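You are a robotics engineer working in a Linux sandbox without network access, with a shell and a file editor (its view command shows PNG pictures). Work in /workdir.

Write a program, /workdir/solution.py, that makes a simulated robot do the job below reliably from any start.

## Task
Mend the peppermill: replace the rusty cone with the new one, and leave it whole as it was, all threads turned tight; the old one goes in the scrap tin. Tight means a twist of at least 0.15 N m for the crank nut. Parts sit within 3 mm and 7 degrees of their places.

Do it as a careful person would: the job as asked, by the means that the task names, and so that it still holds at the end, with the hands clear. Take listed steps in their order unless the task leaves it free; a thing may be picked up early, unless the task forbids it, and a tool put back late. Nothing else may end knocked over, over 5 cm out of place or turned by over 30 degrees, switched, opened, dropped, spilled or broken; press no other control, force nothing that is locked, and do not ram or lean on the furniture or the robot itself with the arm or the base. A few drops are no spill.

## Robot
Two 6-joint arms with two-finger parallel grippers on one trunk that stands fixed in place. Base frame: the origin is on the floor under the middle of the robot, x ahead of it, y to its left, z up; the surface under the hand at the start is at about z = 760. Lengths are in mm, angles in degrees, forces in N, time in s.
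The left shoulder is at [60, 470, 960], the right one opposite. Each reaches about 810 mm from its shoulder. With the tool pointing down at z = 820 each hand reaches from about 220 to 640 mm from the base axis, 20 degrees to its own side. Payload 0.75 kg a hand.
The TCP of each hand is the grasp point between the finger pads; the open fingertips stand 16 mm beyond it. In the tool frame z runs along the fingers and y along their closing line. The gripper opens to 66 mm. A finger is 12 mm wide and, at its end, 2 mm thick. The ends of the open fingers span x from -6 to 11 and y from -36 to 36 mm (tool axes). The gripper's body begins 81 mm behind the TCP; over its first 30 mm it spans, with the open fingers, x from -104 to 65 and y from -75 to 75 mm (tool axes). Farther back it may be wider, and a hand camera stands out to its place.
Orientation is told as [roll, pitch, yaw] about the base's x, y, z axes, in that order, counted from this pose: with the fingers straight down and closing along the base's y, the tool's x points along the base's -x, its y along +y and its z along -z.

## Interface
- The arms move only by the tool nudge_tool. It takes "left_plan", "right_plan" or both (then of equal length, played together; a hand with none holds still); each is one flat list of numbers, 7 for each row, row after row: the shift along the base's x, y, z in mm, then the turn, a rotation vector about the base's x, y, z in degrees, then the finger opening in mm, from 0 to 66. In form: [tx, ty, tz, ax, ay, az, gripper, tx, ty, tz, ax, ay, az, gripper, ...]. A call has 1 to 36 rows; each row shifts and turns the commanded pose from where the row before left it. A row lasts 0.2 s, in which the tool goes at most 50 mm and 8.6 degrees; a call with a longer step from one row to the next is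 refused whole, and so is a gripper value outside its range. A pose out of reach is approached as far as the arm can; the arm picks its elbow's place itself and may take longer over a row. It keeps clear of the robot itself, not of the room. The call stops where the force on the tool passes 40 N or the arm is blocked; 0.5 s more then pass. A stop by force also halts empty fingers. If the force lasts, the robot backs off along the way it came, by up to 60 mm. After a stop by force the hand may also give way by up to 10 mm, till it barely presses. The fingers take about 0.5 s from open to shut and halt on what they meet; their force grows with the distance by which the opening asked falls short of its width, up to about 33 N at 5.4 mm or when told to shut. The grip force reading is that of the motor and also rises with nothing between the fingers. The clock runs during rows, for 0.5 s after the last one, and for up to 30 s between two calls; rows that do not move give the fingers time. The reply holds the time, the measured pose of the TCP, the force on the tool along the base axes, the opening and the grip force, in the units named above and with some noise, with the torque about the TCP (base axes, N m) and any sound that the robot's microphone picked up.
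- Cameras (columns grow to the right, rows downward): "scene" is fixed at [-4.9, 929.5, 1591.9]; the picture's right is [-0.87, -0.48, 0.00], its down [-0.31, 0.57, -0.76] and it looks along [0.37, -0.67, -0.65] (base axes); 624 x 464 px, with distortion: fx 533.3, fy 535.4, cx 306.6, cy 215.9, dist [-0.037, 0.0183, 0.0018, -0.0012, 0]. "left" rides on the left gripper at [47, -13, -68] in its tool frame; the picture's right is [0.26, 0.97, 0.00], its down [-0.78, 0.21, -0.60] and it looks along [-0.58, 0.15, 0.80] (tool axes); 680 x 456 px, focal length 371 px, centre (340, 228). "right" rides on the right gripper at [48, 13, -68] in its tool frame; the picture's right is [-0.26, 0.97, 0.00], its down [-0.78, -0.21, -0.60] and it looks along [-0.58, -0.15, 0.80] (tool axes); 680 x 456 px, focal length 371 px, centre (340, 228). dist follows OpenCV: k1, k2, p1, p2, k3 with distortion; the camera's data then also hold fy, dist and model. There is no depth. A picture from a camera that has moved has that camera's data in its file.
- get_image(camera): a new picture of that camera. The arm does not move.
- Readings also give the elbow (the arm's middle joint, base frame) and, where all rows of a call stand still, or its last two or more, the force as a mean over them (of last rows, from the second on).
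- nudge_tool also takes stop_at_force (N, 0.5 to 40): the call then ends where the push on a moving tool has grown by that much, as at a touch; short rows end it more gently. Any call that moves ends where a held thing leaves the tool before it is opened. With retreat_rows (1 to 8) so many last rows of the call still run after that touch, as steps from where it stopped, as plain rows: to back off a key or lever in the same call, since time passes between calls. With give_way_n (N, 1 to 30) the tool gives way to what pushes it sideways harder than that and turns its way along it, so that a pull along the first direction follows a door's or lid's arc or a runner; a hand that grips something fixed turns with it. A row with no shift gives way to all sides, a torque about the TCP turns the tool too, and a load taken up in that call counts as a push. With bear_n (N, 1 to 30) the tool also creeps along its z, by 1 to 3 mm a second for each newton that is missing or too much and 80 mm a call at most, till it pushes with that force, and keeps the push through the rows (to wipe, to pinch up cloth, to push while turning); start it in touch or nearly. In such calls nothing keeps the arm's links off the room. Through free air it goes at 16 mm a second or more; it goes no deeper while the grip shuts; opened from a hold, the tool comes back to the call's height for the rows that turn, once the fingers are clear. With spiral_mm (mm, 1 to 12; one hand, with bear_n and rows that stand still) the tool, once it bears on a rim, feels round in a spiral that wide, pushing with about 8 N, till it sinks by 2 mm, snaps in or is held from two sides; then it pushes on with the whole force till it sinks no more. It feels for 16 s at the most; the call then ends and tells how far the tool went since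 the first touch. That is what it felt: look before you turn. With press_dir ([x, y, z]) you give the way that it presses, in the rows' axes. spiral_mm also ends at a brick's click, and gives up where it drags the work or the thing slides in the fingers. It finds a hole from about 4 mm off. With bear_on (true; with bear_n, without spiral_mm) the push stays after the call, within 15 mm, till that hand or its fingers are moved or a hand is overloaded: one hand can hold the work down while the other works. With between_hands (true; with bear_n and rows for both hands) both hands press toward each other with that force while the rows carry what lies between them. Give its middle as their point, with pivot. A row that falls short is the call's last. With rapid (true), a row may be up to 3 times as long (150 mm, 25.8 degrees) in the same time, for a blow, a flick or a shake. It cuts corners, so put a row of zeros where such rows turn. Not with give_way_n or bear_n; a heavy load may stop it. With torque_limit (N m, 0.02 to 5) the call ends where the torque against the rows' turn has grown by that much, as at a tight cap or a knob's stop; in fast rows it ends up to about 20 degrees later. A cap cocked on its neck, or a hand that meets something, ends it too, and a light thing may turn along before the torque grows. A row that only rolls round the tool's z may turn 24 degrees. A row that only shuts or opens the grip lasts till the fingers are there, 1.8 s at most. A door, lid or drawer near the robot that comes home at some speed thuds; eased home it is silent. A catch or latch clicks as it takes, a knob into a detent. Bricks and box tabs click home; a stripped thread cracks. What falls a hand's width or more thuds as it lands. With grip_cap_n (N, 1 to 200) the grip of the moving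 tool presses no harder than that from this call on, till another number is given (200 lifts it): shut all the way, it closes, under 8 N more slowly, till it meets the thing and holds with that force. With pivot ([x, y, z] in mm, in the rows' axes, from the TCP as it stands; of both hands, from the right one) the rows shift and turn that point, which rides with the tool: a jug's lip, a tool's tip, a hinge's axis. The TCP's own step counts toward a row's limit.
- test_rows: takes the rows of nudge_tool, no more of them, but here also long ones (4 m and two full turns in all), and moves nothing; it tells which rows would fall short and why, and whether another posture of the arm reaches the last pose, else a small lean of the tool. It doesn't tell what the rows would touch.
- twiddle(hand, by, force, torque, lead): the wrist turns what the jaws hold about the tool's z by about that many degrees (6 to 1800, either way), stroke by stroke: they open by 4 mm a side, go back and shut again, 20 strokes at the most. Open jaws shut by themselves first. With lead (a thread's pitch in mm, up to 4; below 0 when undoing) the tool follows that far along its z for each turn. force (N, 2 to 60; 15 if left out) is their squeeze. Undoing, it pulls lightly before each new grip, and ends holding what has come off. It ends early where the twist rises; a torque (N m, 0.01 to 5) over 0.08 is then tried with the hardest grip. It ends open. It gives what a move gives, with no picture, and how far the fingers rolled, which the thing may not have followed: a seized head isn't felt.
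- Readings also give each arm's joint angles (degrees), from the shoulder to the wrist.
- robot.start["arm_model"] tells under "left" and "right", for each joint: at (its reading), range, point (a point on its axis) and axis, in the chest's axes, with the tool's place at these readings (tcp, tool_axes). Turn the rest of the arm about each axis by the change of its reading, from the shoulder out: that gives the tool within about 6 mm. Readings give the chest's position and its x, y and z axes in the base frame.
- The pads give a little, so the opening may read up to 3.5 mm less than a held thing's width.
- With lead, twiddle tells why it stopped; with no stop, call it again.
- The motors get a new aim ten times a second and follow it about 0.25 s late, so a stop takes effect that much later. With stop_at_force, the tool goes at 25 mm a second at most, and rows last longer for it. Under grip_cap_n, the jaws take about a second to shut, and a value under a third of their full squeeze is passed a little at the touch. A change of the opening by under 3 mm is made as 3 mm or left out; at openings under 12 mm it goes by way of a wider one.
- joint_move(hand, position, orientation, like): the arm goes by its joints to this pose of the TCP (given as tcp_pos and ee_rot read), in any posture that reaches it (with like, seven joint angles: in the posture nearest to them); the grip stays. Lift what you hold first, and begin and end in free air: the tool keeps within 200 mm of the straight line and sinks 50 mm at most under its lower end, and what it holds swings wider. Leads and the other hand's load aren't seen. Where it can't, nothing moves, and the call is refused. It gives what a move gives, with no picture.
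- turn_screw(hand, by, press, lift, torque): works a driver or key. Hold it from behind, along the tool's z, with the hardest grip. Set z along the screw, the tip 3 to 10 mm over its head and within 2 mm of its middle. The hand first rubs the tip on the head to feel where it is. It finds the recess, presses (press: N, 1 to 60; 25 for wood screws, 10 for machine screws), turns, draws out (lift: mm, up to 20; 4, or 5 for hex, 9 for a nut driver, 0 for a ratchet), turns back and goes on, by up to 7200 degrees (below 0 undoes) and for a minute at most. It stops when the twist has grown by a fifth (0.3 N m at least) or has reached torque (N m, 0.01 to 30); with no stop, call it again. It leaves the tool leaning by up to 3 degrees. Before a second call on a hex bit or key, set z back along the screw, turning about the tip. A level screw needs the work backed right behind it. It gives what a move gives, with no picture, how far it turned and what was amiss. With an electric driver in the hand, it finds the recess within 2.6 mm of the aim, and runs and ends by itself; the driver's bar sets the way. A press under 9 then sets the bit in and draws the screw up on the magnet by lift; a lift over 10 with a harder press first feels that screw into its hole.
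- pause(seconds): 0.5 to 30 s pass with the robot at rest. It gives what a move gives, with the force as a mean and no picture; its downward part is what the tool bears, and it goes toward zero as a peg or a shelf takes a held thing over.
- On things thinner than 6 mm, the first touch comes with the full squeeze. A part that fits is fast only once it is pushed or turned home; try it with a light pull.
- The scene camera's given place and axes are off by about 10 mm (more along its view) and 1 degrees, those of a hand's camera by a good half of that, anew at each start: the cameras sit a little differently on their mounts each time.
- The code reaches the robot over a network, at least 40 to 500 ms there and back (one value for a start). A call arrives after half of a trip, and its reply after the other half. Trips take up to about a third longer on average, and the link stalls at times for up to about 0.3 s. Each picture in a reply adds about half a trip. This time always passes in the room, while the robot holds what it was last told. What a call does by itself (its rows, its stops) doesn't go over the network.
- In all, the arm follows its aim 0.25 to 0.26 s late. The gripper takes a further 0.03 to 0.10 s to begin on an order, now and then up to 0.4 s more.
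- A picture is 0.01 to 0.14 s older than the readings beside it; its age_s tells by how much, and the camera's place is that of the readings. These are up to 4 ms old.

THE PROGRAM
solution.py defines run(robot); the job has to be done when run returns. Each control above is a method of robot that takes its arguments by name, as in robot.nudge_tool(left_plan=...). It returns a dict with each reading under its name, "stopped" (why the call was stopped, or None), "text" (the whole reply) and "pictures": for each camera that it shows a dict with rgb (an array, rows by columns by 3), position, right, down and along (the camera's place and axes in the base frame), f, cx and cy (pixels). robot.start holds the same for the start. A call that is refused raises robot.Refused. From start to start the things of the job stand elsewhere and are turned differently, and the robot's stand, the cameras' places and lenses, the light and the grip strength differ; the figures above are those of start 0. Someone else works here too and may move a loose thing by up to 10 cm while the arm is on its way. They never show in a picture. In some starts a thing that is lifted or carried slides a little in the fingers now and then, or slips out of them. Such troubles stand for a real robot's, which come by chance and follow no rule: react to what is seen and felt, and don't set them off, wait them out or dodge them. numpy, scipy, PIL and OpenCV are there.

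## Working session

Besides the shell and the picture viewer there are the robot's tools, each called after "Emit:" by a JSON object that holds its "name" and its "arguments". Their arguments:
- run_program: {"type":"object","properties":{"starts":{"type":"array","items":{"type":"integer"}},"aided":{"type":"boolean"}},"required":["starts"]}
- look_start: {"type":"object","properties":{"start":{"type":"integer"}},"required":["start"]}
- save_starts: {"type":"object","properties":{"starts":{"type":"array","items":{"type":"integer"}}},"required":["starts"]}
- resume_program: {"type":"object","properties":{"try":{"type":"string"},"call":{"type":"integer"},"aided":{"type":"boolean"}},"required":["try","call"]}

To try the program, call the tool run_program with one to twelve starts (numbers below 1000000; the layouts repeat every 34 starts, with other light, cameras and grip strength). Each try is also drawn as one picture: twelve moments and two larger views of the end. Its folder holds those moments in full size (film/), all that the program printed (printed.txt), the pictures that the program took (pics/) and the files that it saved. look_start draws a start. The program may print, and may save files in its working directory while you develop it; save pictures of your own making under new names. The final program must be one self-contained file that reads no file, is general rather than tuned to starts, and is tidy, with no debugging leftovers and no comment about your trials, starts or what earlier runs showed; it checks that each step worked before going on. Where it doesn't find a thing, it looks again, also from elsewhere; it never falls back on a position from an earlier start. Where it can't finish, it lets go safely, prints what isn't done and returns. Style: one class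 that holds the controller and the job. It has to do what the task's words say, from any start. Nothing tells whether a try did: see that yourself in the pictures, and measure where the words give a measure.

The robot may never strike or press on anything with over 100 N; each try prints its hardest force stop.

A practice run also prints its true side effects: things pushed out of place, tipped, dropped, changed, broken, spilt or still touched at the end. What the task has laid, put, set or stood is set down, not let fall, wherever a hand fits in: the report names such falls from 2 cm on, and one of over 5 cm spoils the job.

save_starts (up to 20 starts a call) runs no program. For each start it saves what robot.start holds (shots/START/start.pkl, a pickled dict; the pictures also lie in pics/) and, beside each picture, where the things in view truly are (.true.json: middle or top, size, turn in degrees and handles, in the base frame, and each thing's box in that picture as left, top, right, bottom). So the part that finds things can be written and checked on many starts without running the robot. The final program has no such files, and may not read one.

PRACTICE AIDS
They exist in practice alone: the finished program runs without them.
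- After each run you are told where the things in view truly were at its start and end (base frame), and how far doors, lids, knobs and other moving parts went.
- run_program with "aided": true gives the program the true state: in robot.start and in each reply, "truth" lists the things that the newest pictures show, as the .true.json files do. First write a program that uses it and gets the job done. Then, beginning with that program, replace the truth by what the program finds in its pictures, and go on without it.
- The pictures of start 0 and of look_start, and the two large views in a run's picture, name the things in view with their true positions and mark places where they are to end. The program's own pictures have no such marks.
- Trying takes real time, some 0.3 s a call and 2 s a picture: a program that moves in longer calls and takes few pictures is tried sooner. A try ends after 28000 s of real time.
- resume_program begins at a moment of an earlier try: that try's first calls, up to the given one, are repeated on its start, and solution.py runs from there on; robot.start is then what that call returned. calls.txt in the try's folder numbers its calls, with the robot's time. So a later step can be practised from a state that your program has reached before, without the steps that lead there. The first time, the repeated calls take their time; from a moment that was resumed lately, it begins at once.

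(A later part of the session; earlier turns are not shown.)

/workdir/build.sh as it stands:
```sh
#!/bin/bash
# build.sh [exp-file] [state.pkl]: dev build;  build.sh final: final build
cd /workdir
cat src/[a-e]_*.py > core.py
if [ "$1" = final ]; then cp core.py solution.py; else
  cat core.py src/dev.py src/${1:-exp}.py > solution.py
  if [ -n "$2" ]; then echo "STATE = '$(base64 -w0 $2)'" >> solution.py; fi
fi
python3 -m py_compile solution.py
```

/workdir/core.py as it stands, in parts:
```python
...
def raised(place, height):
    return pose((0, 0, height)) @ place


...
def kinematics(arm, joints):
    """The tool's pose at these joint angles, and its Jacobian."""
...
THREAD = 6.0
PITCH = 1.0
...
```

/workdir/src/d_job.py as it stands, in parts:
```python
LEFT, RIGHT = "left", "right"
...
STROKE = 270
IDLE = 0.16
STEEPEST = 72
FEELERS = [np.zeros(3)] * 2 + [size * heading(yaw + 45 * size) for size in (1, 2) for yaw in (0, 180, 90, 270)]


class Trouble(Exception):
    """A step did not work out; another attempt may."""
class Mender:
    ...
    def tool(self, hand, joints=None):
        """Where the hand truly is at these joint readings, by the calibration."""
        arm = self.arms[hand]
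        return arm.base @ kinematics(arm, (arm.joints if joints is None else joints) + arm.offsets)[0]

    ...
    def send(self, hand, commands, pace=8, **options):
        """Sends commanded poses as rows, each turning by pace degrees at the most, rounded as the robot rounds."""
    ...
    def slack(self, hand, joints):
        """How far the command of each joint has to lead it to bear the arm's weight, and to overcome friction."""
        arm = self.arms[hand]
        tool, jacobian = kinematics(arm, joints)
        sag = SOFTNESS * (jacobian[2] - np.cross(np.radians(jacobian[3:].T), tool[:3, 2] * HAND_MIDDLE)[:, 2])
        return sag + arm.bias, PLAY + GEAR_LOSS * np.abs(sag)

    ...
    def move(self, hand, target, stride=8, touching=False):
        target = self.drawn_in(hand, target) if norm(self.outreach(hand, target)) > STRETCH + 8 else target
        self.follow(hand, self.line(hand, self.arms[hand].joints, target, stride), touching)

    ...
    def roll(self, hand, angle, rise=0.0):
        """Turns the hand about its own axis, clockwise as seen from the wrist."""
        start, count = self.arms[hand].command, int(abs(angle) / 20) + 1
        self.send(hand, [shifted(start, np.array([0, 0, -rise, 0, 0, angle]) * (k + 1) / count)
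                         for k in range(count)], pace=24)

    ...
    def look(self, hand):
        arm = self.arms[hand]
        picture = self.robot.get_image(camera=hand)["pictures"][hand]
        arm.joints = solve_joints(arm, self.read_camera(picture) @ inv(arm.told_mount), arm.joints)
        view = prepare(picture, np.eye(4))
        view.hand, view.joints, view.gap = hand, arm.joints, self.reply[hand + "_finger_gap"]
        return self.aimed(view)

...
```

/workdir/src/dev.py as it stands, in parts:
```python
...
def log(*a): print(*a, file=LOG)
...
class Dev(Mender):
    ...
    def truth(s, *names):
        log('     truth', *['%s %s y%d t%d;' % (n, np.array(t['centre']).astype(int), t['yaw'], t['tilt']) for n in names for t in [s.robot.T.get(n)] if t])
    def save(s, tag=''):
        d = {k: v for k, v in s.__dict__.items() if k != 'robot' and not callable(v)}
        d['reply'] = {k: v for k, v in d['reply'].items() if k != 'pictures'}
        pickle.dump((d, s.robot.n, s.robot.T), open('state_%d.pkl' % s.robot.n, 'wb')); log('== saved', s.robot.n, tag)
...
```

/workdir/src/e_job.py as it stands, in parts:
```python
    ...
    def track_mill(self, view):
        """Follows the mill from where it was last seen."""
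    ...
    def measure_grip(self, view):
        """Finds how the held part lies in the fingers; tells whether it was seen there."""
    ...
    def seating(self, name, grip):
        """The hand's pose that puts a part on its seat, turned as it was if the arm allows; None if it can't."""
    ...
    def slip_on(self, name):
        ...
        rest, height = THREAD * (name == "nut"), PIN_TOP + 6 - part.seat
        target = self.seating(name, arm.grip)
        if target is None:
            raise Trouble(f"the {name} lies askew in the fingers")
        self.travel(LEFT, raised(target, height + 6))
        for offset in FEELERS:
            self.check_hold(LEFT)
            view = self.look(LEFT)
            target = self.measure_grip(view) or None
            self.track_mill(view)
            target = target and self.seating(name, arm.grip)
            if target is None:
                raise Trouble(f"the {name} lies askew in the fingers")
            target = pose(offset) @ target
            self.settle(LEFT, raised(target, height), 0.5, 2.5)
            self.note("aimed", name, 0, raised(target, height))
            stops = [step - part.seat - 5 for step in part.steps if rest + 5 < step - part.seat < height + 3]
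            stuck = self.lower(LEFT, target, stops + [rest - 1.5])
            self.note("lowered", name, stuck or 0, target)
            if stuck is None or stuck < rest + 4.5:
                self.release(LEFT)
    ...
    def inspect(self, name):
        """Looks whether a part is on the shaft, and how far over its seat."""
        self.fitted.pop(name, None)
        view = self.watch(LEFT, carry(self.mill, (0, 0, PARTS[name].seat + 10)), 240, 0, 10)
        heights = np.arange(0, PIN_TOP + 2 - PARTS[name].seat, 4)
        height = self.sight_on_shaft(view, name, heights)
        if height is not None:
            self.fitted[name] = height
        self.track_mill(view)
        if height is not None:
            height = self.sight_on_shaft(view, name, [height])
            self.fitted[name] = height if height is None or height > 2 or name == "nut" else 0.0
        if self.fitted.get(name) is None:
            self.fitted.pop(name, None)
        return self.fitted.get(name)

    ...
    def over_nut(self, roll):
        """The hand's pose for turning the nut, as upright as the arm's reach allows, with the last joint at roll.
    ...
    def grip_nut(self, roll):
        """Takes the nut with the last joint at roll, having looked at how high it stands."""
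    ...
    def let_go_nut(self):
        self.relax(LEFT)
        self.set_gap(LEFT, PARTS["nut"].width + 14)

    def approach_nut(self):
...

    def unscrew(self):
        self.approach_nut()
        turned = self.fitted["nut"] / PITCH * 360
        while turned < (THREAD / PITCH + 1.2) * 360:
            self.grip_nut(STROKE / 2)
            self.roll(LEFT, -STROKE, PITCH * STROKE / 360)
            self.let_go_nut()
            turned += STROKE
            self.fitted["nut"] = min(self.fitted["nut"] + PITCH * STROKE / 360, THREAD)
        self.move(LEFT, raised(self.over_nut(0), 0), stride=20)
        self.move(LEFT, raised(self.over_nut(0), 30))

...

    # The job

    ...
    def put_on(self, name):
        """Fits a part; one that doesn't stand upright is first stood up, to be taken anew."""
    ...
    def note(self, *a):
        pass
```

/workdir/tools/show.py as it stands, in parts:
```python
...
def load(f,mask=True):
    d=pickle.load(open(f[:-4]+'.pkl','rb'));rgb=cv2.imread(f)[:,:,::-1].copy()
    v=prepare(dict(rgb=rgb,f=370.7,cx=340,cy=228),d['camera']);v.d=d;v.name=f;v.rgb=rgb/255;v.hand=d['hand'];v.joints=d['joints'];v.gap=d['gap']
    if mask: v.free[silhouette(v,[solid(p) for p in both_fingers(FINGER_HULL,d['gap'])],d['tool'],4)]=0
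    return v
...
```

```bash
cd /workdir && cat src/c_models.py src/dev.py src/exp.py src/exp2.py; cat tools/lg.sh; ls tools runs | head -80
```

```text
# The hand. Finger corners are in the tool's axes, y counted outward from the finger's inner face.

OPEN = 66.0
PINCH = 10.0
MOUNT = {"left": pose((47.5, -12.5, -67.9), rigid([[0.256, 0.9667, 0], [-0.7757, 0.2053, -0.5967],
                                                    [-0.5769, 0.1527, 0.8025]])),
         "right": pose((47.5, 12.5, -67.9), rigid([[-0.256, 0.9667, 0], [-0.7757, -0.2053, -0.5967],
                                                   [-0.5769, -0.1527, 0.8025]]))}
FINGER_EDGES = np.array([[[8.55, 0.1, 16], [-1.95, 0, 16]], [[9.3, 2.2, 11.7], [13.8, 14.4, -12.8]],
                         [[-3, 0.3, 13], [-14.95, 3.6, -20]]])
FINGER_HULL = np.array([[8.55, 0, 16], [-1.95, 0, 16], [19, 29, -42], [-28, 7, -56], [17, 3.6, -42],
                        [-26, 50, -50], [23, 40, -30]])
FINGER_SKIN = np.array([(3 + side * (6 + 0.25 * back), share * (2 + 0.45 * back), 16 - back)
                        for back in range(0, 96, 8) for side in (-1, 0, 1) for share in (0, 1)])
BODY_SKIN = np.array([(x, y, z) for x in np.linspace(-104, 65, 9) for y in np.linspace(-75, 75, 8) for z in (-81, -111)]
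                     + [(x, y, -55) for x in (35, 65) for y in (-30, 0, 30)]
                     + [(*55 * heading(yaw)[:2], z) for yaw in range(0, 360, 30) for z in (-140, -175, -210)])

# The arm: the distances from the TCP to the wrist and to the hand's middle, and the longest useful stretch from
# shoulder to wrist. For each joint: how far it sags for each millimetre that a degree of it lifts the hand, its
# friction play, which grows with the load, how much more it may stick at rest, the smallest step that is asked of
# it, and the step that is sure to free it.

WRIST = 200.0
HAND_MIDDLE = 130.0
STRETCH = 590.0
SOFTNESS = np.array([0, 0.125, 0.11, 0.5, 0.5, 0])
PLAY = np.array([0.3, 0, 0, 0.07, 0.17, 0.22])
GEAR_LOSS = 0.66
STICTION = np.array([0.1, 0, 0, 0.25, 0.25, 0.3])
LEAST_STEP = np.array([0.22, 0.2, 0.3, 0.08, 0.1, 0.3])
KICK = np.array([0, 0, 0, 0.45, 0.5, 0])


def both_fingers(points, gap):
    return [points * [1, side, 1] + [0, side * gap / 2, 0] for side in (-1, 1)]


def hand_skin(gap):
    """Points on the hand, and the room that each of them needs."""
    points = np.vstack([*both_fingers(FINGER_SKIN, gap), BODY_SKIN])
    return points, np.minimum(0.15 * (16 - points[:, 2]), 10)


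# The mill stands on its origin with x along the crank; each part has its origin under its own middle.

BASE = [block((-56.8, 56.8), (-56.8, 56.8), (0, 7.5)), block((-49.8, 49.8), (-49.8, 49.8), (6.5, 71.5)),
        block((-54.4, 54.4), (-54.4, 54.4), (70, 76.8)), lathe([(21.5, 78), (21.5, 81.8), (19.5, 84)]),
        lathe([(5, 84), (5, 161)], facets=24), block((-3.5, 3.5), (-3.5, 3.5), (161, 169)),
        lathe([(2.9, 170), (2.9, 181.3), (1.8, 183)], facets=24)]
BASE += [ring(3, 78.5, x, y) for x in (-43, 43) for y in (-43, 43)]
PIN_TOP = 183
BOARD = [block((-50, 50), (-50, 50), (0, 10)), lathe([(4.5, 10), (4.5, 22)], facets=16)]
TIN = [solid([(x + 10 * np.cos(a), y + 10 * np.sin(a), z) for x in (-45, 45) for y in (-35, 35)
              for a in np.arange(16) * np.pi / 8 for z in (0, 25)])]
ENVELOPE = [block((-57, 57), (-69, 57), (0, 79)), lathe([(31, 0), (31, 150), (18, 186)], facets=12)]
KNOB_ENVELOPE = [block((-15, 82), (-20, 20), (145, 197))]

CONE = [lathe([(16.4, 0), (16.1, 11), (9.6, 24.4)]), lathe([(9.1, 24.4), (9.1, 38)]), ring(5.4, 38), ring(5.4, 38),
        ring(9.1, 38), wires([[r * heading(yaw) + (0, 0, z) for r, z in rib] for yaw in np.arange(16) * 22.5
                              for rib in (((16.9, 1), (16.5, 11)), ((16.5, 11), (10, 23.5)))])]
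HOPPER = [lathe([(26.5, 0), (26.5, 39)]), lathe([(26.5, 37.3), (30.05, 41), (30.05, 60)]), ring(26.95, 60)]
LID = [lathe([(31, 5.7), (31, 8.5), (10, 15.7)]), lathe([(10, 15.7), (10, 28)]), ring(5.5, 28),
       lathe([(26.5, 0), (26.5, 6)])]
CRANK = [block((-9.95, 9.95), (-9.95, 9.95), (0, 10)), block((9.9, 74.5), (-5.9, 5.9), (0.5, 4.6)),
         lathe([(6.4, 5.3), (10.75, 11.2), (10.75, 30.3), (6.1, 34.8)], 66), ring(5.5, 10, sides=4)]
NUT = [lathe([(11.75, 0), (11.75, 14.2), (7.8, 18.6), (2, 20.2)])]


def part(shape, seat, width, hold, steps, tilts, sure=0.3):
    """seat is its height on the mill; it is held at the height hold, where it is width wide; on its way down
    the shaft it passes the steps; tilts are those at which it can rest on the table; a fit that scores sure is
    believed."""
    return SimpleNamespace(shape=shape, seat=seat, width=width, hold=hold, steps=steps, tilts=tilts, sure=sure,
                           corners=np.unique(np.vstack([body.ends[:, 0] for body in shape]), axis=0))


PARTS = {"nut": part(NUT, 170, 24, 10.5, (183,), (0, 90)),
         "crank": part(CRANK, 160, 20, 8.5, (183, 170), (0, 88, -88)),
         "lid": part(LID, 132, 20, 23.5, (183, 170, 161, 138), (0, 137, 180)),
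         "hopper": part(HOPPER, 78, 60, 48, (122, 84), (0, 87, 180)),
         "old cone": part(CONE, 84, 18, 31.5, (), (0, 105), 0.2),
         "new cone": part(CONE, 84, 18, 31.5, (183, 170, 161), (0, 27, 105), 0.2)}
THREAD = 6.0
PITCH = 1.0

# The table is charted in square cells.

CELL = 4
CELLS = np.stack(np.meshgrid(np.arange(100, 820, CELL), np.arange(-460, 820, CELL), indexing="ij"), -1)


def charted(chart, points):
    cells = np.clip(np.round((points[..., :2] - CELLS[0, 0]) / CELL).astype(int), 0, np.array(chart.shape) - 1)
    return chart[cells[..., 0], cells[..., 1]]


def middle(name, place):
    corners = carry(place, PARTS[name].corners)
    return (corners.min(0) + corners.max(0)) / 2


def resting(name, point, rotation):
    """The pose of a part that is turned so and rests on the level of this point, with its middle over it."""
    turned = pose(rotation=rotation)
    lowest = carry(turned, PARTS[name].corners)[:, 2].min()
    return pose(point - np.append(middle(name, turned)[:2], lowest), rotation)


def grasping(name, yaw, lean):
    """The hand's pose, in the part's frame, as it holds the part."""
    height = PARTS[name].hold + 4 * min(abs(np.sin(np.radians(lean))), 0.5)
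    return pointing((0, 0, height), yaw, lean) @ pose((0, 0, -PINCH))




import pickle, time, base64
np.set_printoptions(suppress=True, precision=1, linewidth=200)
STATE = None
LOG = open('log.txt', 'w', buffering=1)
LOG2 = open('settle.txt', 'w', buffering=1)
def log(*a): print(*a, file=LOG)
class Spy:
    def __init__(s, r): s.r = r; s.start = r.start; s.Refused = r.Refused; s.T = {}; s.n = 0; s.tr(r.start); s.calls = []
    def tr(s, r):
        for t in r.get('truth', []): s.T[t['name']] = t
    def __getattr__(s, k):
        def f(**a):
            r = getattr(s.r, k)(**a); s.n += 1; s.tr(r)
            s.calls.append((s.n, k, a, {x: y for x, y in r.items() if x != 'pictures'}))
            x = [t for t in r['text'].split('\n') if not t.startswith(('left_', 'right_', 'chest', 't:', 'left joints', 'right joints', 'taken'))]
            if x or r['stopped']: log('  #%d' % s.n, k, x)
            return r
        return f
class Dev(Mender):
    def look(s, hand, *a, **k):
        v = super().look(hand, *a, **k); v.name = 'v%03d' % s.robot.n; s.lastname = v.name
        cv2.imwrite(v.name + '.png', np.asarray(v.picture['rgb'])[:, :, ::-1])
        pickle.dump(dict(camera=v.camera, tool=s.tool(hand), joints=v.joints, gap=s.reply[hand + '_finger_gap'], mill=s.mill, table=s.table, truth=dict(s.robot.T), hand=hand, fitted=dict(s.fitted), mount=s.arms[hand].mount, grip=s.arms[hand].grip, held=s.arms[hand].held, places=dict(getattr(s, 'places', {}))), open(v.name + '.pkl', 'wb'))
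        return v
    def note(s, tag, name, score, place):
        if tag == 'settle': print('#%d' % s.robot.n, score, place.round(1), s.arms[name].bias.round(2).tolist(), file=LOG2); return
        if tag == 'trouble': log('#%d' % s.robot.n, 'TROUBLE', name); s.save(); return
        if tag in ('moments', 'press'): log('#%d' % s.robot.n, tag, '%.2f' % score, *[int(round(x * (100 if tag == 'moments' else 1))) for x in place]); return
        h = s.busy
        if tag in ('closed', 'down', 'aimed', 'lowered', 'nut'):
            log('#%d' % s.robot.n, tag, name, '%.2f' % score, 'err', difference(s.tool(h), place), 'F', s.reply[h + '_ft_force'], 'gap', s.reply[h + '_finger_gap'])
        elif tag == 'grip': log('#%d' % s.robot.n, tag, name, '%.2f' % score, difference(place, s.tool(h) @ s.arms[h].grip))
        elif tag in ('mill', 'shaft'): log('#%d' % s.robot.n, tag, name, '%.2f' % score, difference(place, raised(s.mill, PARTS[name].seat if name else 0)))
        else: log('#%d' % s.robot.n, tag, name, '%.2f' % score, place[:3, 3], 'yaw %.0f tilt %.0f' % (bearing(place[:, 0]), slant(place)))
    def scene(s):
        cv2.imwrite('s%03d.png' % (s.robot.n + 1), np.asarray(s.robot.get_image(camera='scene')['pictures']['scene']['rgb'])[:, :, ::-1])
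    def st(s, tag, hand='left', target=None):
        t = s.tool(hand); A = s.arms[hand]
        log('#%d' % s.robot.n, tag, 't', s.reply['t'], 'p', t[:3, 3] - (0 if s.mill is None else s.mill[:3, 3]), *(() if target is None else ('err', difference(t, target))), 'lag', solve_joints(A, A.command, A.joints) - A.joints, 'F', s.reply[hand + '_ft_force'], 'Mz', s.reply[hand + '_moment'][2], 'gap', s.reply[hand + '_finger_gap'])
    def truth(s, *names):
        log('     truth', *['%s %s y%d t%d;' % (n, np.array(t['centre']).astype(int), t['yaw'], t['tilt']) for n in names for t in [s.robot.T.get(n)] if t])
    def save(s, tag=''):
        d = {k: v for k, v in s.__dict__.items() if k != 'robot' and not callable(v)}
        d['reply'] = {k: v for k, v in d['reply'].items() if k != 'pictures'}
        pickle.dump((d, s.robot.n, s.robot.T), open('state_%d.pkl' % s.robot.n, 'wb')); log('== saved', s.robot.n, tag)
    def next_step(s):
        s.save(str(s.fitted)); return super().next_step()
def run(robot):
    spy = Spy(robot)
    if STATE:
        m = Dev.__new__(Dev); d, spy.n, T = pickle.loads(base64.b64decode(STATE)); m.__dict__.update(d); m.robot = spy; m.__dict__.setdefault('busy', 'left'); m.__dict__.setdefault('ready', True); m.__dict__.setdefault('home', m.mill[:3, 3]); spy.T = {**T, **spy.T}
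    else: m = Dev(spy)
    try: exp(m, 'left')
    except Exception:
        import traceback; log(traceback.format_exc()[-900:]); print('EXC')
    finally: pickle.dump(m.robot.calls, open('calls.pkl', 'wb'))
def exp(m, L):
    m.survey()
    m.truth('brass hopper', 'new cone'); log('mill', m.mill[:3, 3])
    m.find(L, 'new cone'); m.save('found')
    while slant(m.places['new cone']) > 8:
        m.pick(L, 'new cone'); m.park(L); m.find(L, 'new cone'); m.truth('new cone'); m.save('stood')
    m.unscrew(); m.save('unscrewed'); m.truth('brass hopper')
    for n in ('nut', 'crank', 'lid', 'hopper', 'old cone'):
        m.pick(L, n); m.park(L); m.save(n + ' off')
    m.scrap(); m.save('scrapped %s' % m.scrapped)
    for n in ('new cone', 'hopper', 'lid', 'crank', 'nut'):
        m.pick(L, n); m.save(n + ' picked'); m.slip_on(n); log('inspect', m.inspect(n)); m.save(n + ' on')
def exp(m, L):
    m.survey = lambda: None
    def screw(): m.tight = True
    m.screw = screw
    m.mend(); m.truth('crank nut', 'mill crank')
#!/bin/bash
# lg.sh N [grep -v pattern]
for d in $(ls -d /workdir/runs/* | tail -$1); do echo "## $d"; grep -Ev "${2:-^$}" $d/log.txt | sed 's/  */ /g' | cut -c1-130; done
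runs:
002_start1
004_start1
005_start1
006_start1
006_start2
006_start3
007_start1
008_start1
009_start1
010_start1
011_start1
012_start0
012_start11
012_start2
012_start25
012_start4
012_start5
012_start6
012_start9
013_start11
013_start2
013_start5
013_start9
014_start11
014_start14
014_start2
014_start5
015_start11
015_start14
015_start2
015_start5
016_start11
016_start4
016_start5
017_start11
017_start5
018_start11
019_start11
020_start11
021_start11
021_start3
021_start5
022_start11
022_start3
023_start3
023_start7
024_start3
025_start3
026_start7
027_start7
028_start3
029_start3
030_start3

tools:
cones.py
dev.py
dims.py
err.py
err2.py
fing.pkl
fing.py
geo.py
lag.py
lay.py
lg.sh
mill.pkl
millgeo.py
mont.py
parts.py
plot.py
replay.py
show.py
truth.py
vis.py
```

```bash
cd /workdir && cat runs/030_start3/log.txt | tail -40 | cut -c1-200; python3 - <<'E'
import pickle
c=pickle.load(open('runs/030_start3/calls.pkl','rb'))
for n,k,a,r in c[-45:]:
    p=a.get('left_plan')
    print(n,k[:6],r.get('t'),r.get('left_tcp_pos'),r.get('left_ee_rot'),r.get('left_ft_force'),r.get('left_moment'),r.get('left_finger_gap'),r.get('left_grip_force'),r.get('stopped'))
E
```

```text
#320 mill  0.57 [-0.3  0.2  0.3 -0.  -0.  -0.4]
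#320 shaft nut 0.53 [ 0.3 -0.   0.4  0.1  0.4  0.1]
#323 nut  0.42 err [ 0.3 -0.4  1.7 -0.2  0.1  0.2] F [1.9, -4.2, 1.5] gap 21.6
#341 moments 0.00 11 9 12 8 13 10 10 13 11 14 8 13 10 13 10 8 11 13
#346 mill  0.57 [ 0.3 -0.5  0.1 -0.1  0.  -0.3]
#346 shaft nut 0.52 [ 0.1  0.  -0.4  0.2  0.6  0. ]
#348 nut  -0.43 err [-0.2 -1.2  0.  -0.5 -0.1 -0.1] F [2.4, -3.2, -0.6] gap 21.4
#353 moments 0.00 10 10 13 11 14 8 13 10 13 10 8 11 13 12 12 10 20 28
#357 mill  0.60 [ 0.5 -0.4 -0.2 -0.1  0.2 -1.8]
#357 shaft nut 0.49 [-0.2  0.  -0.4  0.4 -0.4 -0.1]
#359 nut  -0.38 err [-0.4 -0.8  0.5 -0.1 -0.2 -0.1] F [5.0, -8.1, 3.8] gap 22.9
#360 press 0.60 4 -6 8
#361 press 0.72 -4 4 3
#362 press 0.84 1 -3 8
#363 press 0.96 3 -4 10
#364 press 1.08 -3 2 6
#365 press 1.20 -1 1 9
#366 press 1.32 -4 5 7
#367 press 1.44 1 0 11
#368 press 1.56 1 -2 12
#369 press 1.68 -3 3 10
  #390 nudge_tool ['stopped in row 1 (left hand): the held thing left the tool; the commanded pose is now the measured one']
, in screw
    return self.tighten(min(np.median(moments), IDLE))
           ~~~~~~~~~~~~^^^^^^^^^^^^^^^^^^^^^^^^^^^^^^^
  File "solution.py", line 1410, in tighten
    moments.append(self.twist(6) - idle)
                   ~~~~~~~~~~^^^
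  File "solution.py", line 1369, in twist
    self.roll(LEFT, angle, -PITCH * angle / 360)
    ~~~~~~~~~^^^^^^^^^^^^^^^^^^^^^^^^^^^^^^^^^^^
  File "solution.py", line 702, in roll
    self.send(hand, [shifted(start, np.array([0, 0, -rise, 0, 0, angle]) * (k + 1) / count)
    ~~~~~~~~~^^^^^^^^^^^^^^^^^^^^^^^^^^^^^^^^^^^^^^^^^^^^^^^^^^^^^^^^^^^^^^^^^^^^^^^^^^^^^^
                     for k in range(count)], pace=24)
                     ^^^^^^^^^^^^^^^^^^^^^^^^^^^^^^^^
  File "solution.py", line 618, in send
    raise Trouble(reason)
<run_path>.Trouble: stopped in row 1 (left hand): the held thing left the tool; the commanded pose is now the measured one

347 nudge_ 578.9 [352.7, 76.8, 953.1] [-0.9, 2.8, 75.8] [3.4, -5.2, 1.2] [0.1, 0.03, 0.04] 37.6 0.1 None
348 nudge_ 580.0 [352.2, 76.7, 951.9] [-0.8, 2.8, 75.8] [2.4, -3.2, -0.6] [-0.08, -0.01, 0.04] 21.4 28.0 None
349 nudge_ 580.8 [351.9, 76.8, 951.8] [-1.4, 2.5, 61.5] [3.1, -6.5, 3.4] [0.07, 0.15, 0.12] 21.4 27.6 None
350 nudge_ 581.6 [351.4, 77.0, 952.0] [-1.9, 2.1, 46.5] [4.5, -6.7, 4.0] [0.04, 0.18, 0.12] 21.4 27.8 None
351 nudge_ 582.4 [351.1, 77.2, 951.9] [-2.4, 1.6, 31.5] [4.8, -6.2, 2.8] [0.01, 0.19, 0.1] 21.4 28.2 None
352 nudge_ 583.2 [350.9, 77.5, 951.8] [-2.6, 1.0, 16.7] [-0.6, 0.2, -0.2] [-0.15, 0.16, 0.2] 21.4 27.9 None
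353 nudge_ 584.0 [351.1, 77.9, 951.8] [-2.7, 0.2, 1.9] [-0.3, -0.4, 0.0] [0.0, 0.07, 0.28] 21.4 27.9 None
354 nudge_ 584.8 [351.2, 77.8, 951.7] [-2.7, 0.2, 1.7] [4.2, -4.5, 2.6] [0.25, 0.15, -0.11] 21.4 28.9 None
355 nudge_ 585.8 [351.6, 77.0, 951.5] [-2.9, 0.0, 1.8] [4.0, -4.3, 0.0] [0.09, -0.02, -0.13] 38.4 0.1 None
356 nudge_ 588.8 [353.2, 77.1, 952.2] [-0.7, 2.3, 75.9] [-2.3, 3.5, -0.6] [0.08, 0.05, -0.09] 38.4 0.0 None
357 get_im None None None None None None None None
358 nudge_ 590.0 [353.3, 77.1, 952.2] [-0.7, 2.3, 75.9] [0.3, -1.1, -0.2] [-0.1, -0.06, -0.04] 38.4 0.0 None
359 nudge_ 591.2 [352.8, 77.0, 952.2] [-0.7, 2.4, 75.9] [5.0, -8.1, 3.8] [0.24, 0.2, 0.02] 22.9 27.8 None
360 nudge_ 592.2 [352.8, 77.0, 952.1] [-0.8, 2.5, 75.9] [3.7, -5.5, 8.4] [0.22, 0.26, 0.02] 22.9 28.5 None
361 nudge_ 593.2 [352.7, 77.1, 952.1] [-0.7, 2.5, 75.9] [-3.6, 4.1, 2.6] [-0.08, -0.11, 0.03] 22.9 27.8 None
362 nudge_ 594.4 [352.8, 77.0, 952.1] [-0.7, 2.5, 75.9] [1.4, -2.7, 7.7] [0.23, 0.17, 0.06] 22.9 27.9 None
363 nudge_ 595.5 [352.8, 77.0, 952.1] [-0.7, 2.5, 75.9] [3.2, -3.9, 9.7] [0.33, 0.09, 0.06] 22.9 28.1 None
364 nudge_ 596.4 [352.8, 77.1, 952.1] [-0.7, 2.5, 75.9] [-3.3, 2.0, 5.6] [-0.03, -0.05, 0.06] 22.9 28.1 None
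365 nudge_ 597.4 [352.8, 77.0, 952.0] [-0.7, 2.5, 75.9] [-1.0, 0.6, 9.2] [0.24, 0.15, 0.04] 22.9 28.4 None
366 nudge_ 598.4 [352.8, 77.0, 952.0] [-0.6, 2.4, 75.9] [-4.0, 4.6, 6.8] [-0.12, -0.04, -0.01] 22.9 27.6 None
367 nudge_ 599.4 [352.8, 77.0, 952.0] [-0.6, 2.4, 75.9] [1.2, 0.0, 10.6] [0.05, 0.17, -0.01] 22.9 28.1 None
368 nudge_ 600.4 [352.9, 77.0, 952.0] [-0.6, 2.4, 75.9] [0.8, -1.5, 12.1] [0.12, 0.15, 0.02] 22.9 28.1 None
369 nudge_ 601.4 [352.8, 77.0, 951.9] [-0.6, 2.4, 75.9] [-3.3, 3.4, 10.5] [-0.06, -0.16, 0.03] 22.9 27.5 None
370 nudge_ 602.2 [352.7, 77.2, 950.8] [-0.8, 2.3, 70.8] [1.8, -2.4, 12.9] [0.18, 0.04, 0.19] 23.0 27.6 None
371 nudge_ 603.0 [352.6, 77.2, 950.2] [-1.0, 2.2, 64.5] [0.6, -1.2, 10.0] [0.18, 0.09, 0.04] 22.8 28.0 None
372 nudge_ 603.8 [352.1, 76.8, 949.9] [-1.2, 2.3, 58.3] [-0.1, -2.2, 9.8] [0.17, 0.06, 0.05] 21.8 27.9 None
373 nudge_ 604.6 [351.7, 76.7, 949.6] [-1.3, 2.1, 52.4] [-0.1, -0.7, 8.2] [0.08, 0.02, 0.21] 21.4 28.0 None
374 nudge_ 605.4 [351.7, 76.8, 949.1] [-1.5, 2.0, 46.8] [-2.0, 0.2, 9.2] [0.03, -0.07, 0.27] 21.3 27.9 None
375 nudge_ 606.2 [351.7, 76.7, 948.7] [-1.6, 1.8, 41.0] [-1.7, 1.0, 7.7] [-0.01, -0.11, 0.37] 21.4 27.9 None
376 nudge_ 607.0 [351.5, 76.8, 948.6] [-1.8, 1.7, 34.9] [-4.2, 2.7, 8.6] [0.0, -0.09, 0.41] 21.4 27.9 None
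377 nudge_ 607.9 [351.2, 76.7, 948.5] [-1.9, 1.5, 29.0] [-1.1, 0.4, 8.6] [-0.09, 0.0, 0.41] 21.6 28.1 None
378 nudge_ 608.7 [350.3, 76.6, 948.2] [-1.9, 1.4, 23.1] [-2.5, -1.0, 9.9] [-0.08, -0.04, 0.48] 22.0 27.9 None
379 nudge_ 609.5 [348.8, 76.3, 947.8] [-1.7, 1.2, 16.9] [-4.0, 3.6, 8.3] [-0.01, -0.03, 0.29] 21.8 27.6 None
380 nudge_ 610.3 [348.3, 76.5, 947.6] [-1.7, 1.0, 10.9] [-1.6, 1.2, 11.1] [-0.21, -0.08, 0.42] 21.4 28.1 None
381 nudge_ 611.1 [348.8, 77.1, 947.4] [-1.8, 0.8, 4.8] [-2.1, -0.3, 10.8] [-0.26, -0.12, 0.4] 21.2 27.9 None
382 nudge_ 611.9 [348.0, 77.8, 947.3] [-1.7, 0.8, -1.3] [-4.0, 5.0, 9.4] [-0.21, -0.15, 0.25] 20.8 28.0 None
383 nudge_ 612.7 [349.3, 77.8, 947.5] [-1.9, 0.4, -7.1] [-0.4, 0.2, 11.4] [-0.03, 0.02, 0.41] 20.5 27.9 None
384 nudge_ 613.5 [350.0, 78.3, 947.3] [-1.8, 0.2, -13.2] [-4.2, 3.4, 7.4] [-0.14, -0.09, 0.35] 20.7 28.7 None
385 nudge_ 614.2 [349.9, 78.6, 947.3] [-1.9, 0.1, -19.0] [-3.3, 1.5, 9.2] [-0.15, 0.0, 0.36] 20.9 27.8 None
386 nudge_ 615.3 [349.3, 79.3, 946.9] [-1.6, 0.1, -25.6] [-2.5, 2.3, 11.1] [0.08, -0.18, 0.2] 20.0 27.7 None
387 nudge_ 616.0 [348.9, 79.0, 944.8] [-1.4, 0.0, -32.0] [-2.7, 2.7, 7.6] [-0.03, 0.04, -0.04] 14.6 28.0 None
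388 nudge_ 616.9 [349.0, 80.0, 944.9] [-1.6, 0.0, -37.9] [-0.3, -0.3, 12.4] [0.2, -0.05, 0.08] 13.0 28.6 None
389 nudge_ 617.6 [349.9, 81.0, 945.1] [-1.4, -0.1, -43.6] [1.1, -0.5, 10.8] [0.15, 0.11, 0.01] 10.9 27.6 None
390 nudge_ 619.3 [350.2, 80.5, 943.6] [-1.4, -0.4, -49.7] [-0.4, 0.5, 1.6] [-0.05, -0.07, 0.02] 0.0 19.7 stopped in row 1 (left hand): the held thing left the tool; the commanded pose is now the measured one
391 joint_ 620.1 [349.9, 80.8, 943.7] [-1.4, -0.3, -49.7] [-2.3, 2.2, -2.1] [-0.09, -0.07, -0.06] 0.0 20.5 None
```

```bash
cd /workdir && python3 - <<'E'
import re
p='src/e_job.py'; s=open(p).read()
a=s.index('    def unscrew(self):'); b=s.index('    # The job')
s=s[:a]+'''    def leave_nut(self):
        self.move(LEFT, self.over_nut(0), stride=20)
        self.move(LEFT, raised(self.over_nut(0), 30))

    def unscrew(self):
        self.approach_nut()
        turned = self.fitted["nut"] / PITCH * 360
        while turned < (THREAD / PITCH + 1.2) * 360:
            self.grip_nut(STROKE / 2)
            self.roll(LEFT, -STROKE, PITCH * STROKE / 360)
            self.let_go_nut()
            turned += STROKE
            self.fitted["nut"] = min(self.fitted["nut"] + PITCH * STROKE / 360, THREAD)
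        self.leave_nut()

    def twist(self, angle):
        """Turns the nut on by a step, and gives the moment against that."""
        self.roll(LEFT, angle, -PITCH * angle / 360)
        return self.reply["left_moment"][2]

    def screw(self):
        """Screws the nut down, in small steps toward the end, till it resists; then tightens it."""
        self.approach_nut()
        moments, start = [], self.fitted["nut"]
        for stroke in range(14):
            self.grip_nut(-STROKE / 2)
            if stroke == 5 and self.fitted["nut"] > max(start - 1.5, THREAD / 2):
                self.let_go_nut()
                self.leave_nut()
                self.put_on("nut")
                raise Trouble("the nut does not catch the thread")
            steps, seated = 6 if self.fitted["nut"] > 2.6 else 18, False
            for _ in range(steps):
                moments.append(self.twist(STROKE / steps))
                seated = moments[-1] > min(np.median(moments), IDLE) + 0.1
                if seated:
                    break
            self.note("moments", "", 0, moments[-steps:])
            self.let_go_nut()
            if seated and self.tighten(min(np.median(moments), IDLE)):
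                self.tight = True
                return self.leave_nut()
            self.fitted["nut"] = max(self.fitted["nut"] - PITCH * STROKE / 360 * (not seated), 0)
        raise Trouble("the nut does not come tight")

    def tighten(self, idle):
        """Turns the seated nut on while bearing down on it, so that the mill stays put; tells whether it came tight.

        The shoulder and the elbow alone bear down, for the wrist would also push sideways."""
        arm = self.arms[LEFT]
        self.grip_nut(-STROKE / 2)
        start, sag = self.tool(LEFT)[:3, 3], self.slack(LEFT, arm.joints)[0]
        self.send(LEFT, [kinematics(arm, arm.joints + sag - 1.5 * (sag - arm.bias) * (0, 1, 1, 0, 0, 0))[0]] * 2)
        moments = [self.twist(5) - idle]
        while len(moments) < 14 and norm(self.tool(LEFT)[:3, 3] - start) < 3.5 and np.mean(moments[-2:]) < FIRM:
            moments.append(self.twist(5) - idle)
        self.note("moments", "", norm(self.tool(LEFT)[:3, 3] - start), moments)
        self.let_go_nut()
        return np.mean(sorted(moments)[-2:]) > TIGHT and self.fitted["nut"] < 2

'''+s[b:]
s=s.replace('''            target = self.measure_grip(view) or None
            self.track_mill(view)
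            target = target and self.seating(name, arm.grip)
            if target is None:
''','''            seen = self.measure_grip(view)
            self.track_mill(view)
            target = self.seating(name, arm.grip)
            if target is None or not seen:
''')
s=s.replace('''height > 2 or name == "nut"''','''height > 3.5 or name == "nut"''')
open(p,'w').write(s)
p='src/d_job.py'; s=open(p).read()
s=s.replace("IDLE = 0.16\n","IDLE = 0.16\nTIGHT = 0.23\nFIRM = 0.28\n")
open(p,'w').write(s)
E
cat > src/exp2.py <<'E'
def exp(m, L):
    m.screw(); m.truth('crank nut', 'mill crank', 'brass hopper'); m.save('tight')
    m.approach_nut(); m.grip_nut(60)
    arm = m.arms[L]; sag = m.slack(L, arm.joints)[0]
    m.send(L, [kinematics(arm, arm.joints + sag - 1.3 * (sag - arm.bias) * (0, 1, 1, 0, 0, 0))[0]] * 2)
    m.note('moments', '', 0, [m.twist(-4) for _ in range(22)])
    m.let_go_nut(); m.grip_nut(-60); m.let_go_nut()
    r = m.robot.twiddle(hand=L, by=120, force=30, torque=0.16, lead=1.0); log(r['text'][:900])
    m.look(L); m.truth('crank nut', 'mill crank', 'brass hopper')
E
./build.sh exp2 runs/023_start3/state_175.pkl && echo ok
```

```text
ok
```

Emit:
{"name": "resume_program", "arguments": {"try": "023_start3", "call": 175, "aided": true}}

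```text
start 3: the program ran to its end; ended at 660 s after 238 calls; force stops 0; side effects: none; picture: runs/031_start3/film.png
truly, at the start (base frame, mm): peppermill middle [359.0, 61.0, 851.0], turned -65.0 degrees; new cone middle [350.0, 351.0, 789.0], turned -43.0 degrees; brass hopper middle [365.0, 64.0, 868.0], turned -65.0 degrees; hopper lid middle [365.0, 64.0, 906.0], turned -65.0 degrees; mill crank middle [379.0, 34.0, 938.0], turned -65.0 degrees; crank nut middle [365.0, 64.0, 940.0], turned -65.0 degrees; scrap top [416.0, -183.0, 764.0], turned -79.0 degrees; scrap tin middle [416.0, -183.0, 772.0], turned -79.0 degrees; spares board middle [400.0, 316.0, 771.0], turned -84.0 degrees
truly, at the end (base frame, mm): peppermill middle [350.0, 80.0, 851.0], turned -63.0 degrees; new cone middle [350.0, 351.0, 789.0], turned -43.0 degrees; brass hopper middle [355.0, 83.0, 868.0], turned -63.0 degrees; hopper lid middle [355.0, 83.0, 906.0], turned -63.0 degrees; mill crank middle [369.0, 52.0, 938.0], turned -66.0 degrees; crank nut middle [355.0, 83.0, 940.0], turned 73.0 degrees; scrap top [416.0, -183.0, 764.0], turned -79.0 degrees; spares board middle [400.0, 316.0, 771.0], turned -84.0 degrees; peppermill leaflet middle [656.0, 98.0, 893.0], turned -94.0 degrees; scrap tin middle [416.0, -183.0, 772.0], turned -79.0 degrees
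```

```bash
cd /workdir && tail -32 runs/031_start3/log.txt | cut -c1-420
```

```text
#376 shaft nut 0.55 [ 0.3 -0.5 -0.   0.5  0.2 -0. ]
#379 nut  -0.03 err [ 0.1 -0.4  1.2 -0.3  0.2  0.4] F [2.7, -3.6, -0.8] gap 22.9
#402 moments 0.00 -25 -19 -19 -3 -13 -35 -37 -31 -27 -29 -17 -21 -18 -14 -17 -13 -15 -13 -13 -14 -8 -14
#406 mill  0.62 [ 1.1 -0.9 -0.  -0.3 -0.1  0.1]
#406 shaft nut 0.56 [ 0.3 -0.4 -0.1  0.5  0.3  0. ]
#409 nut  -0.07 err [-0.5  0.7  1.5  0.2 -0.1  0. ] F [-4.0, 4.2, -1.2] gap 22.4
  #412 twiddle ['fingers rolled: 63.0', 'strokes: 2', 'stopped: the twist at the wrist rose to the torque asked for']
t: 660.3
left_tcp_pos: [351.9, 80.0, 953.1]
left_ee_rot: [-0.1, -1.9, -87.2]
left_ft_force: [-0.1, -0.1, 0.4]
left_mean force: [0.12, 0.47, 0.11]
left_moment: [0.03, 0.08, -0.08]
left_finger_gap: 35.6
left_grip_force: 0.0
left_joint angles: [52.7, 26.3, 0.0, 73.3, 1.2, 78.9, -34.7]
left_elbow: [172.8, 322.0, 1203.1]
right_tcp_pos: [314.4, -331.5, 1061.2]
right_ee_rot: [2.3, 0.5, -3.7]
right_ft_force: [-0.1, 0.7, 0.8]
right_mean force: [0.06, 0.16, 0.01]
right_moment: [-0.01, 0.02, -0.01]
right_finger_gap: 66.0
right_grip_force: 0.1
right_joint angles: [27.0, -13.7, 0.0, 104.5, 2.2, 88.4, 30.6]
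right_elbow: [47.9, -476.0, 1266.0]
chest position: [-0.1, -0.0, 959.8]
chest axes: [[1.0, 0.0, 0.0], [0.0, 1.0, 0.0], [0.0, 0.0, 1.0]]
fingers rolled: 63.0
strokes: 2
stopped: the twist at the wrist rose to the torque asked for
     truth crank nut [355  83 940] y73 t0; mill crank [369  52 938] y-66 t0; brass hopper [355  83 868] y-63 t0;
```

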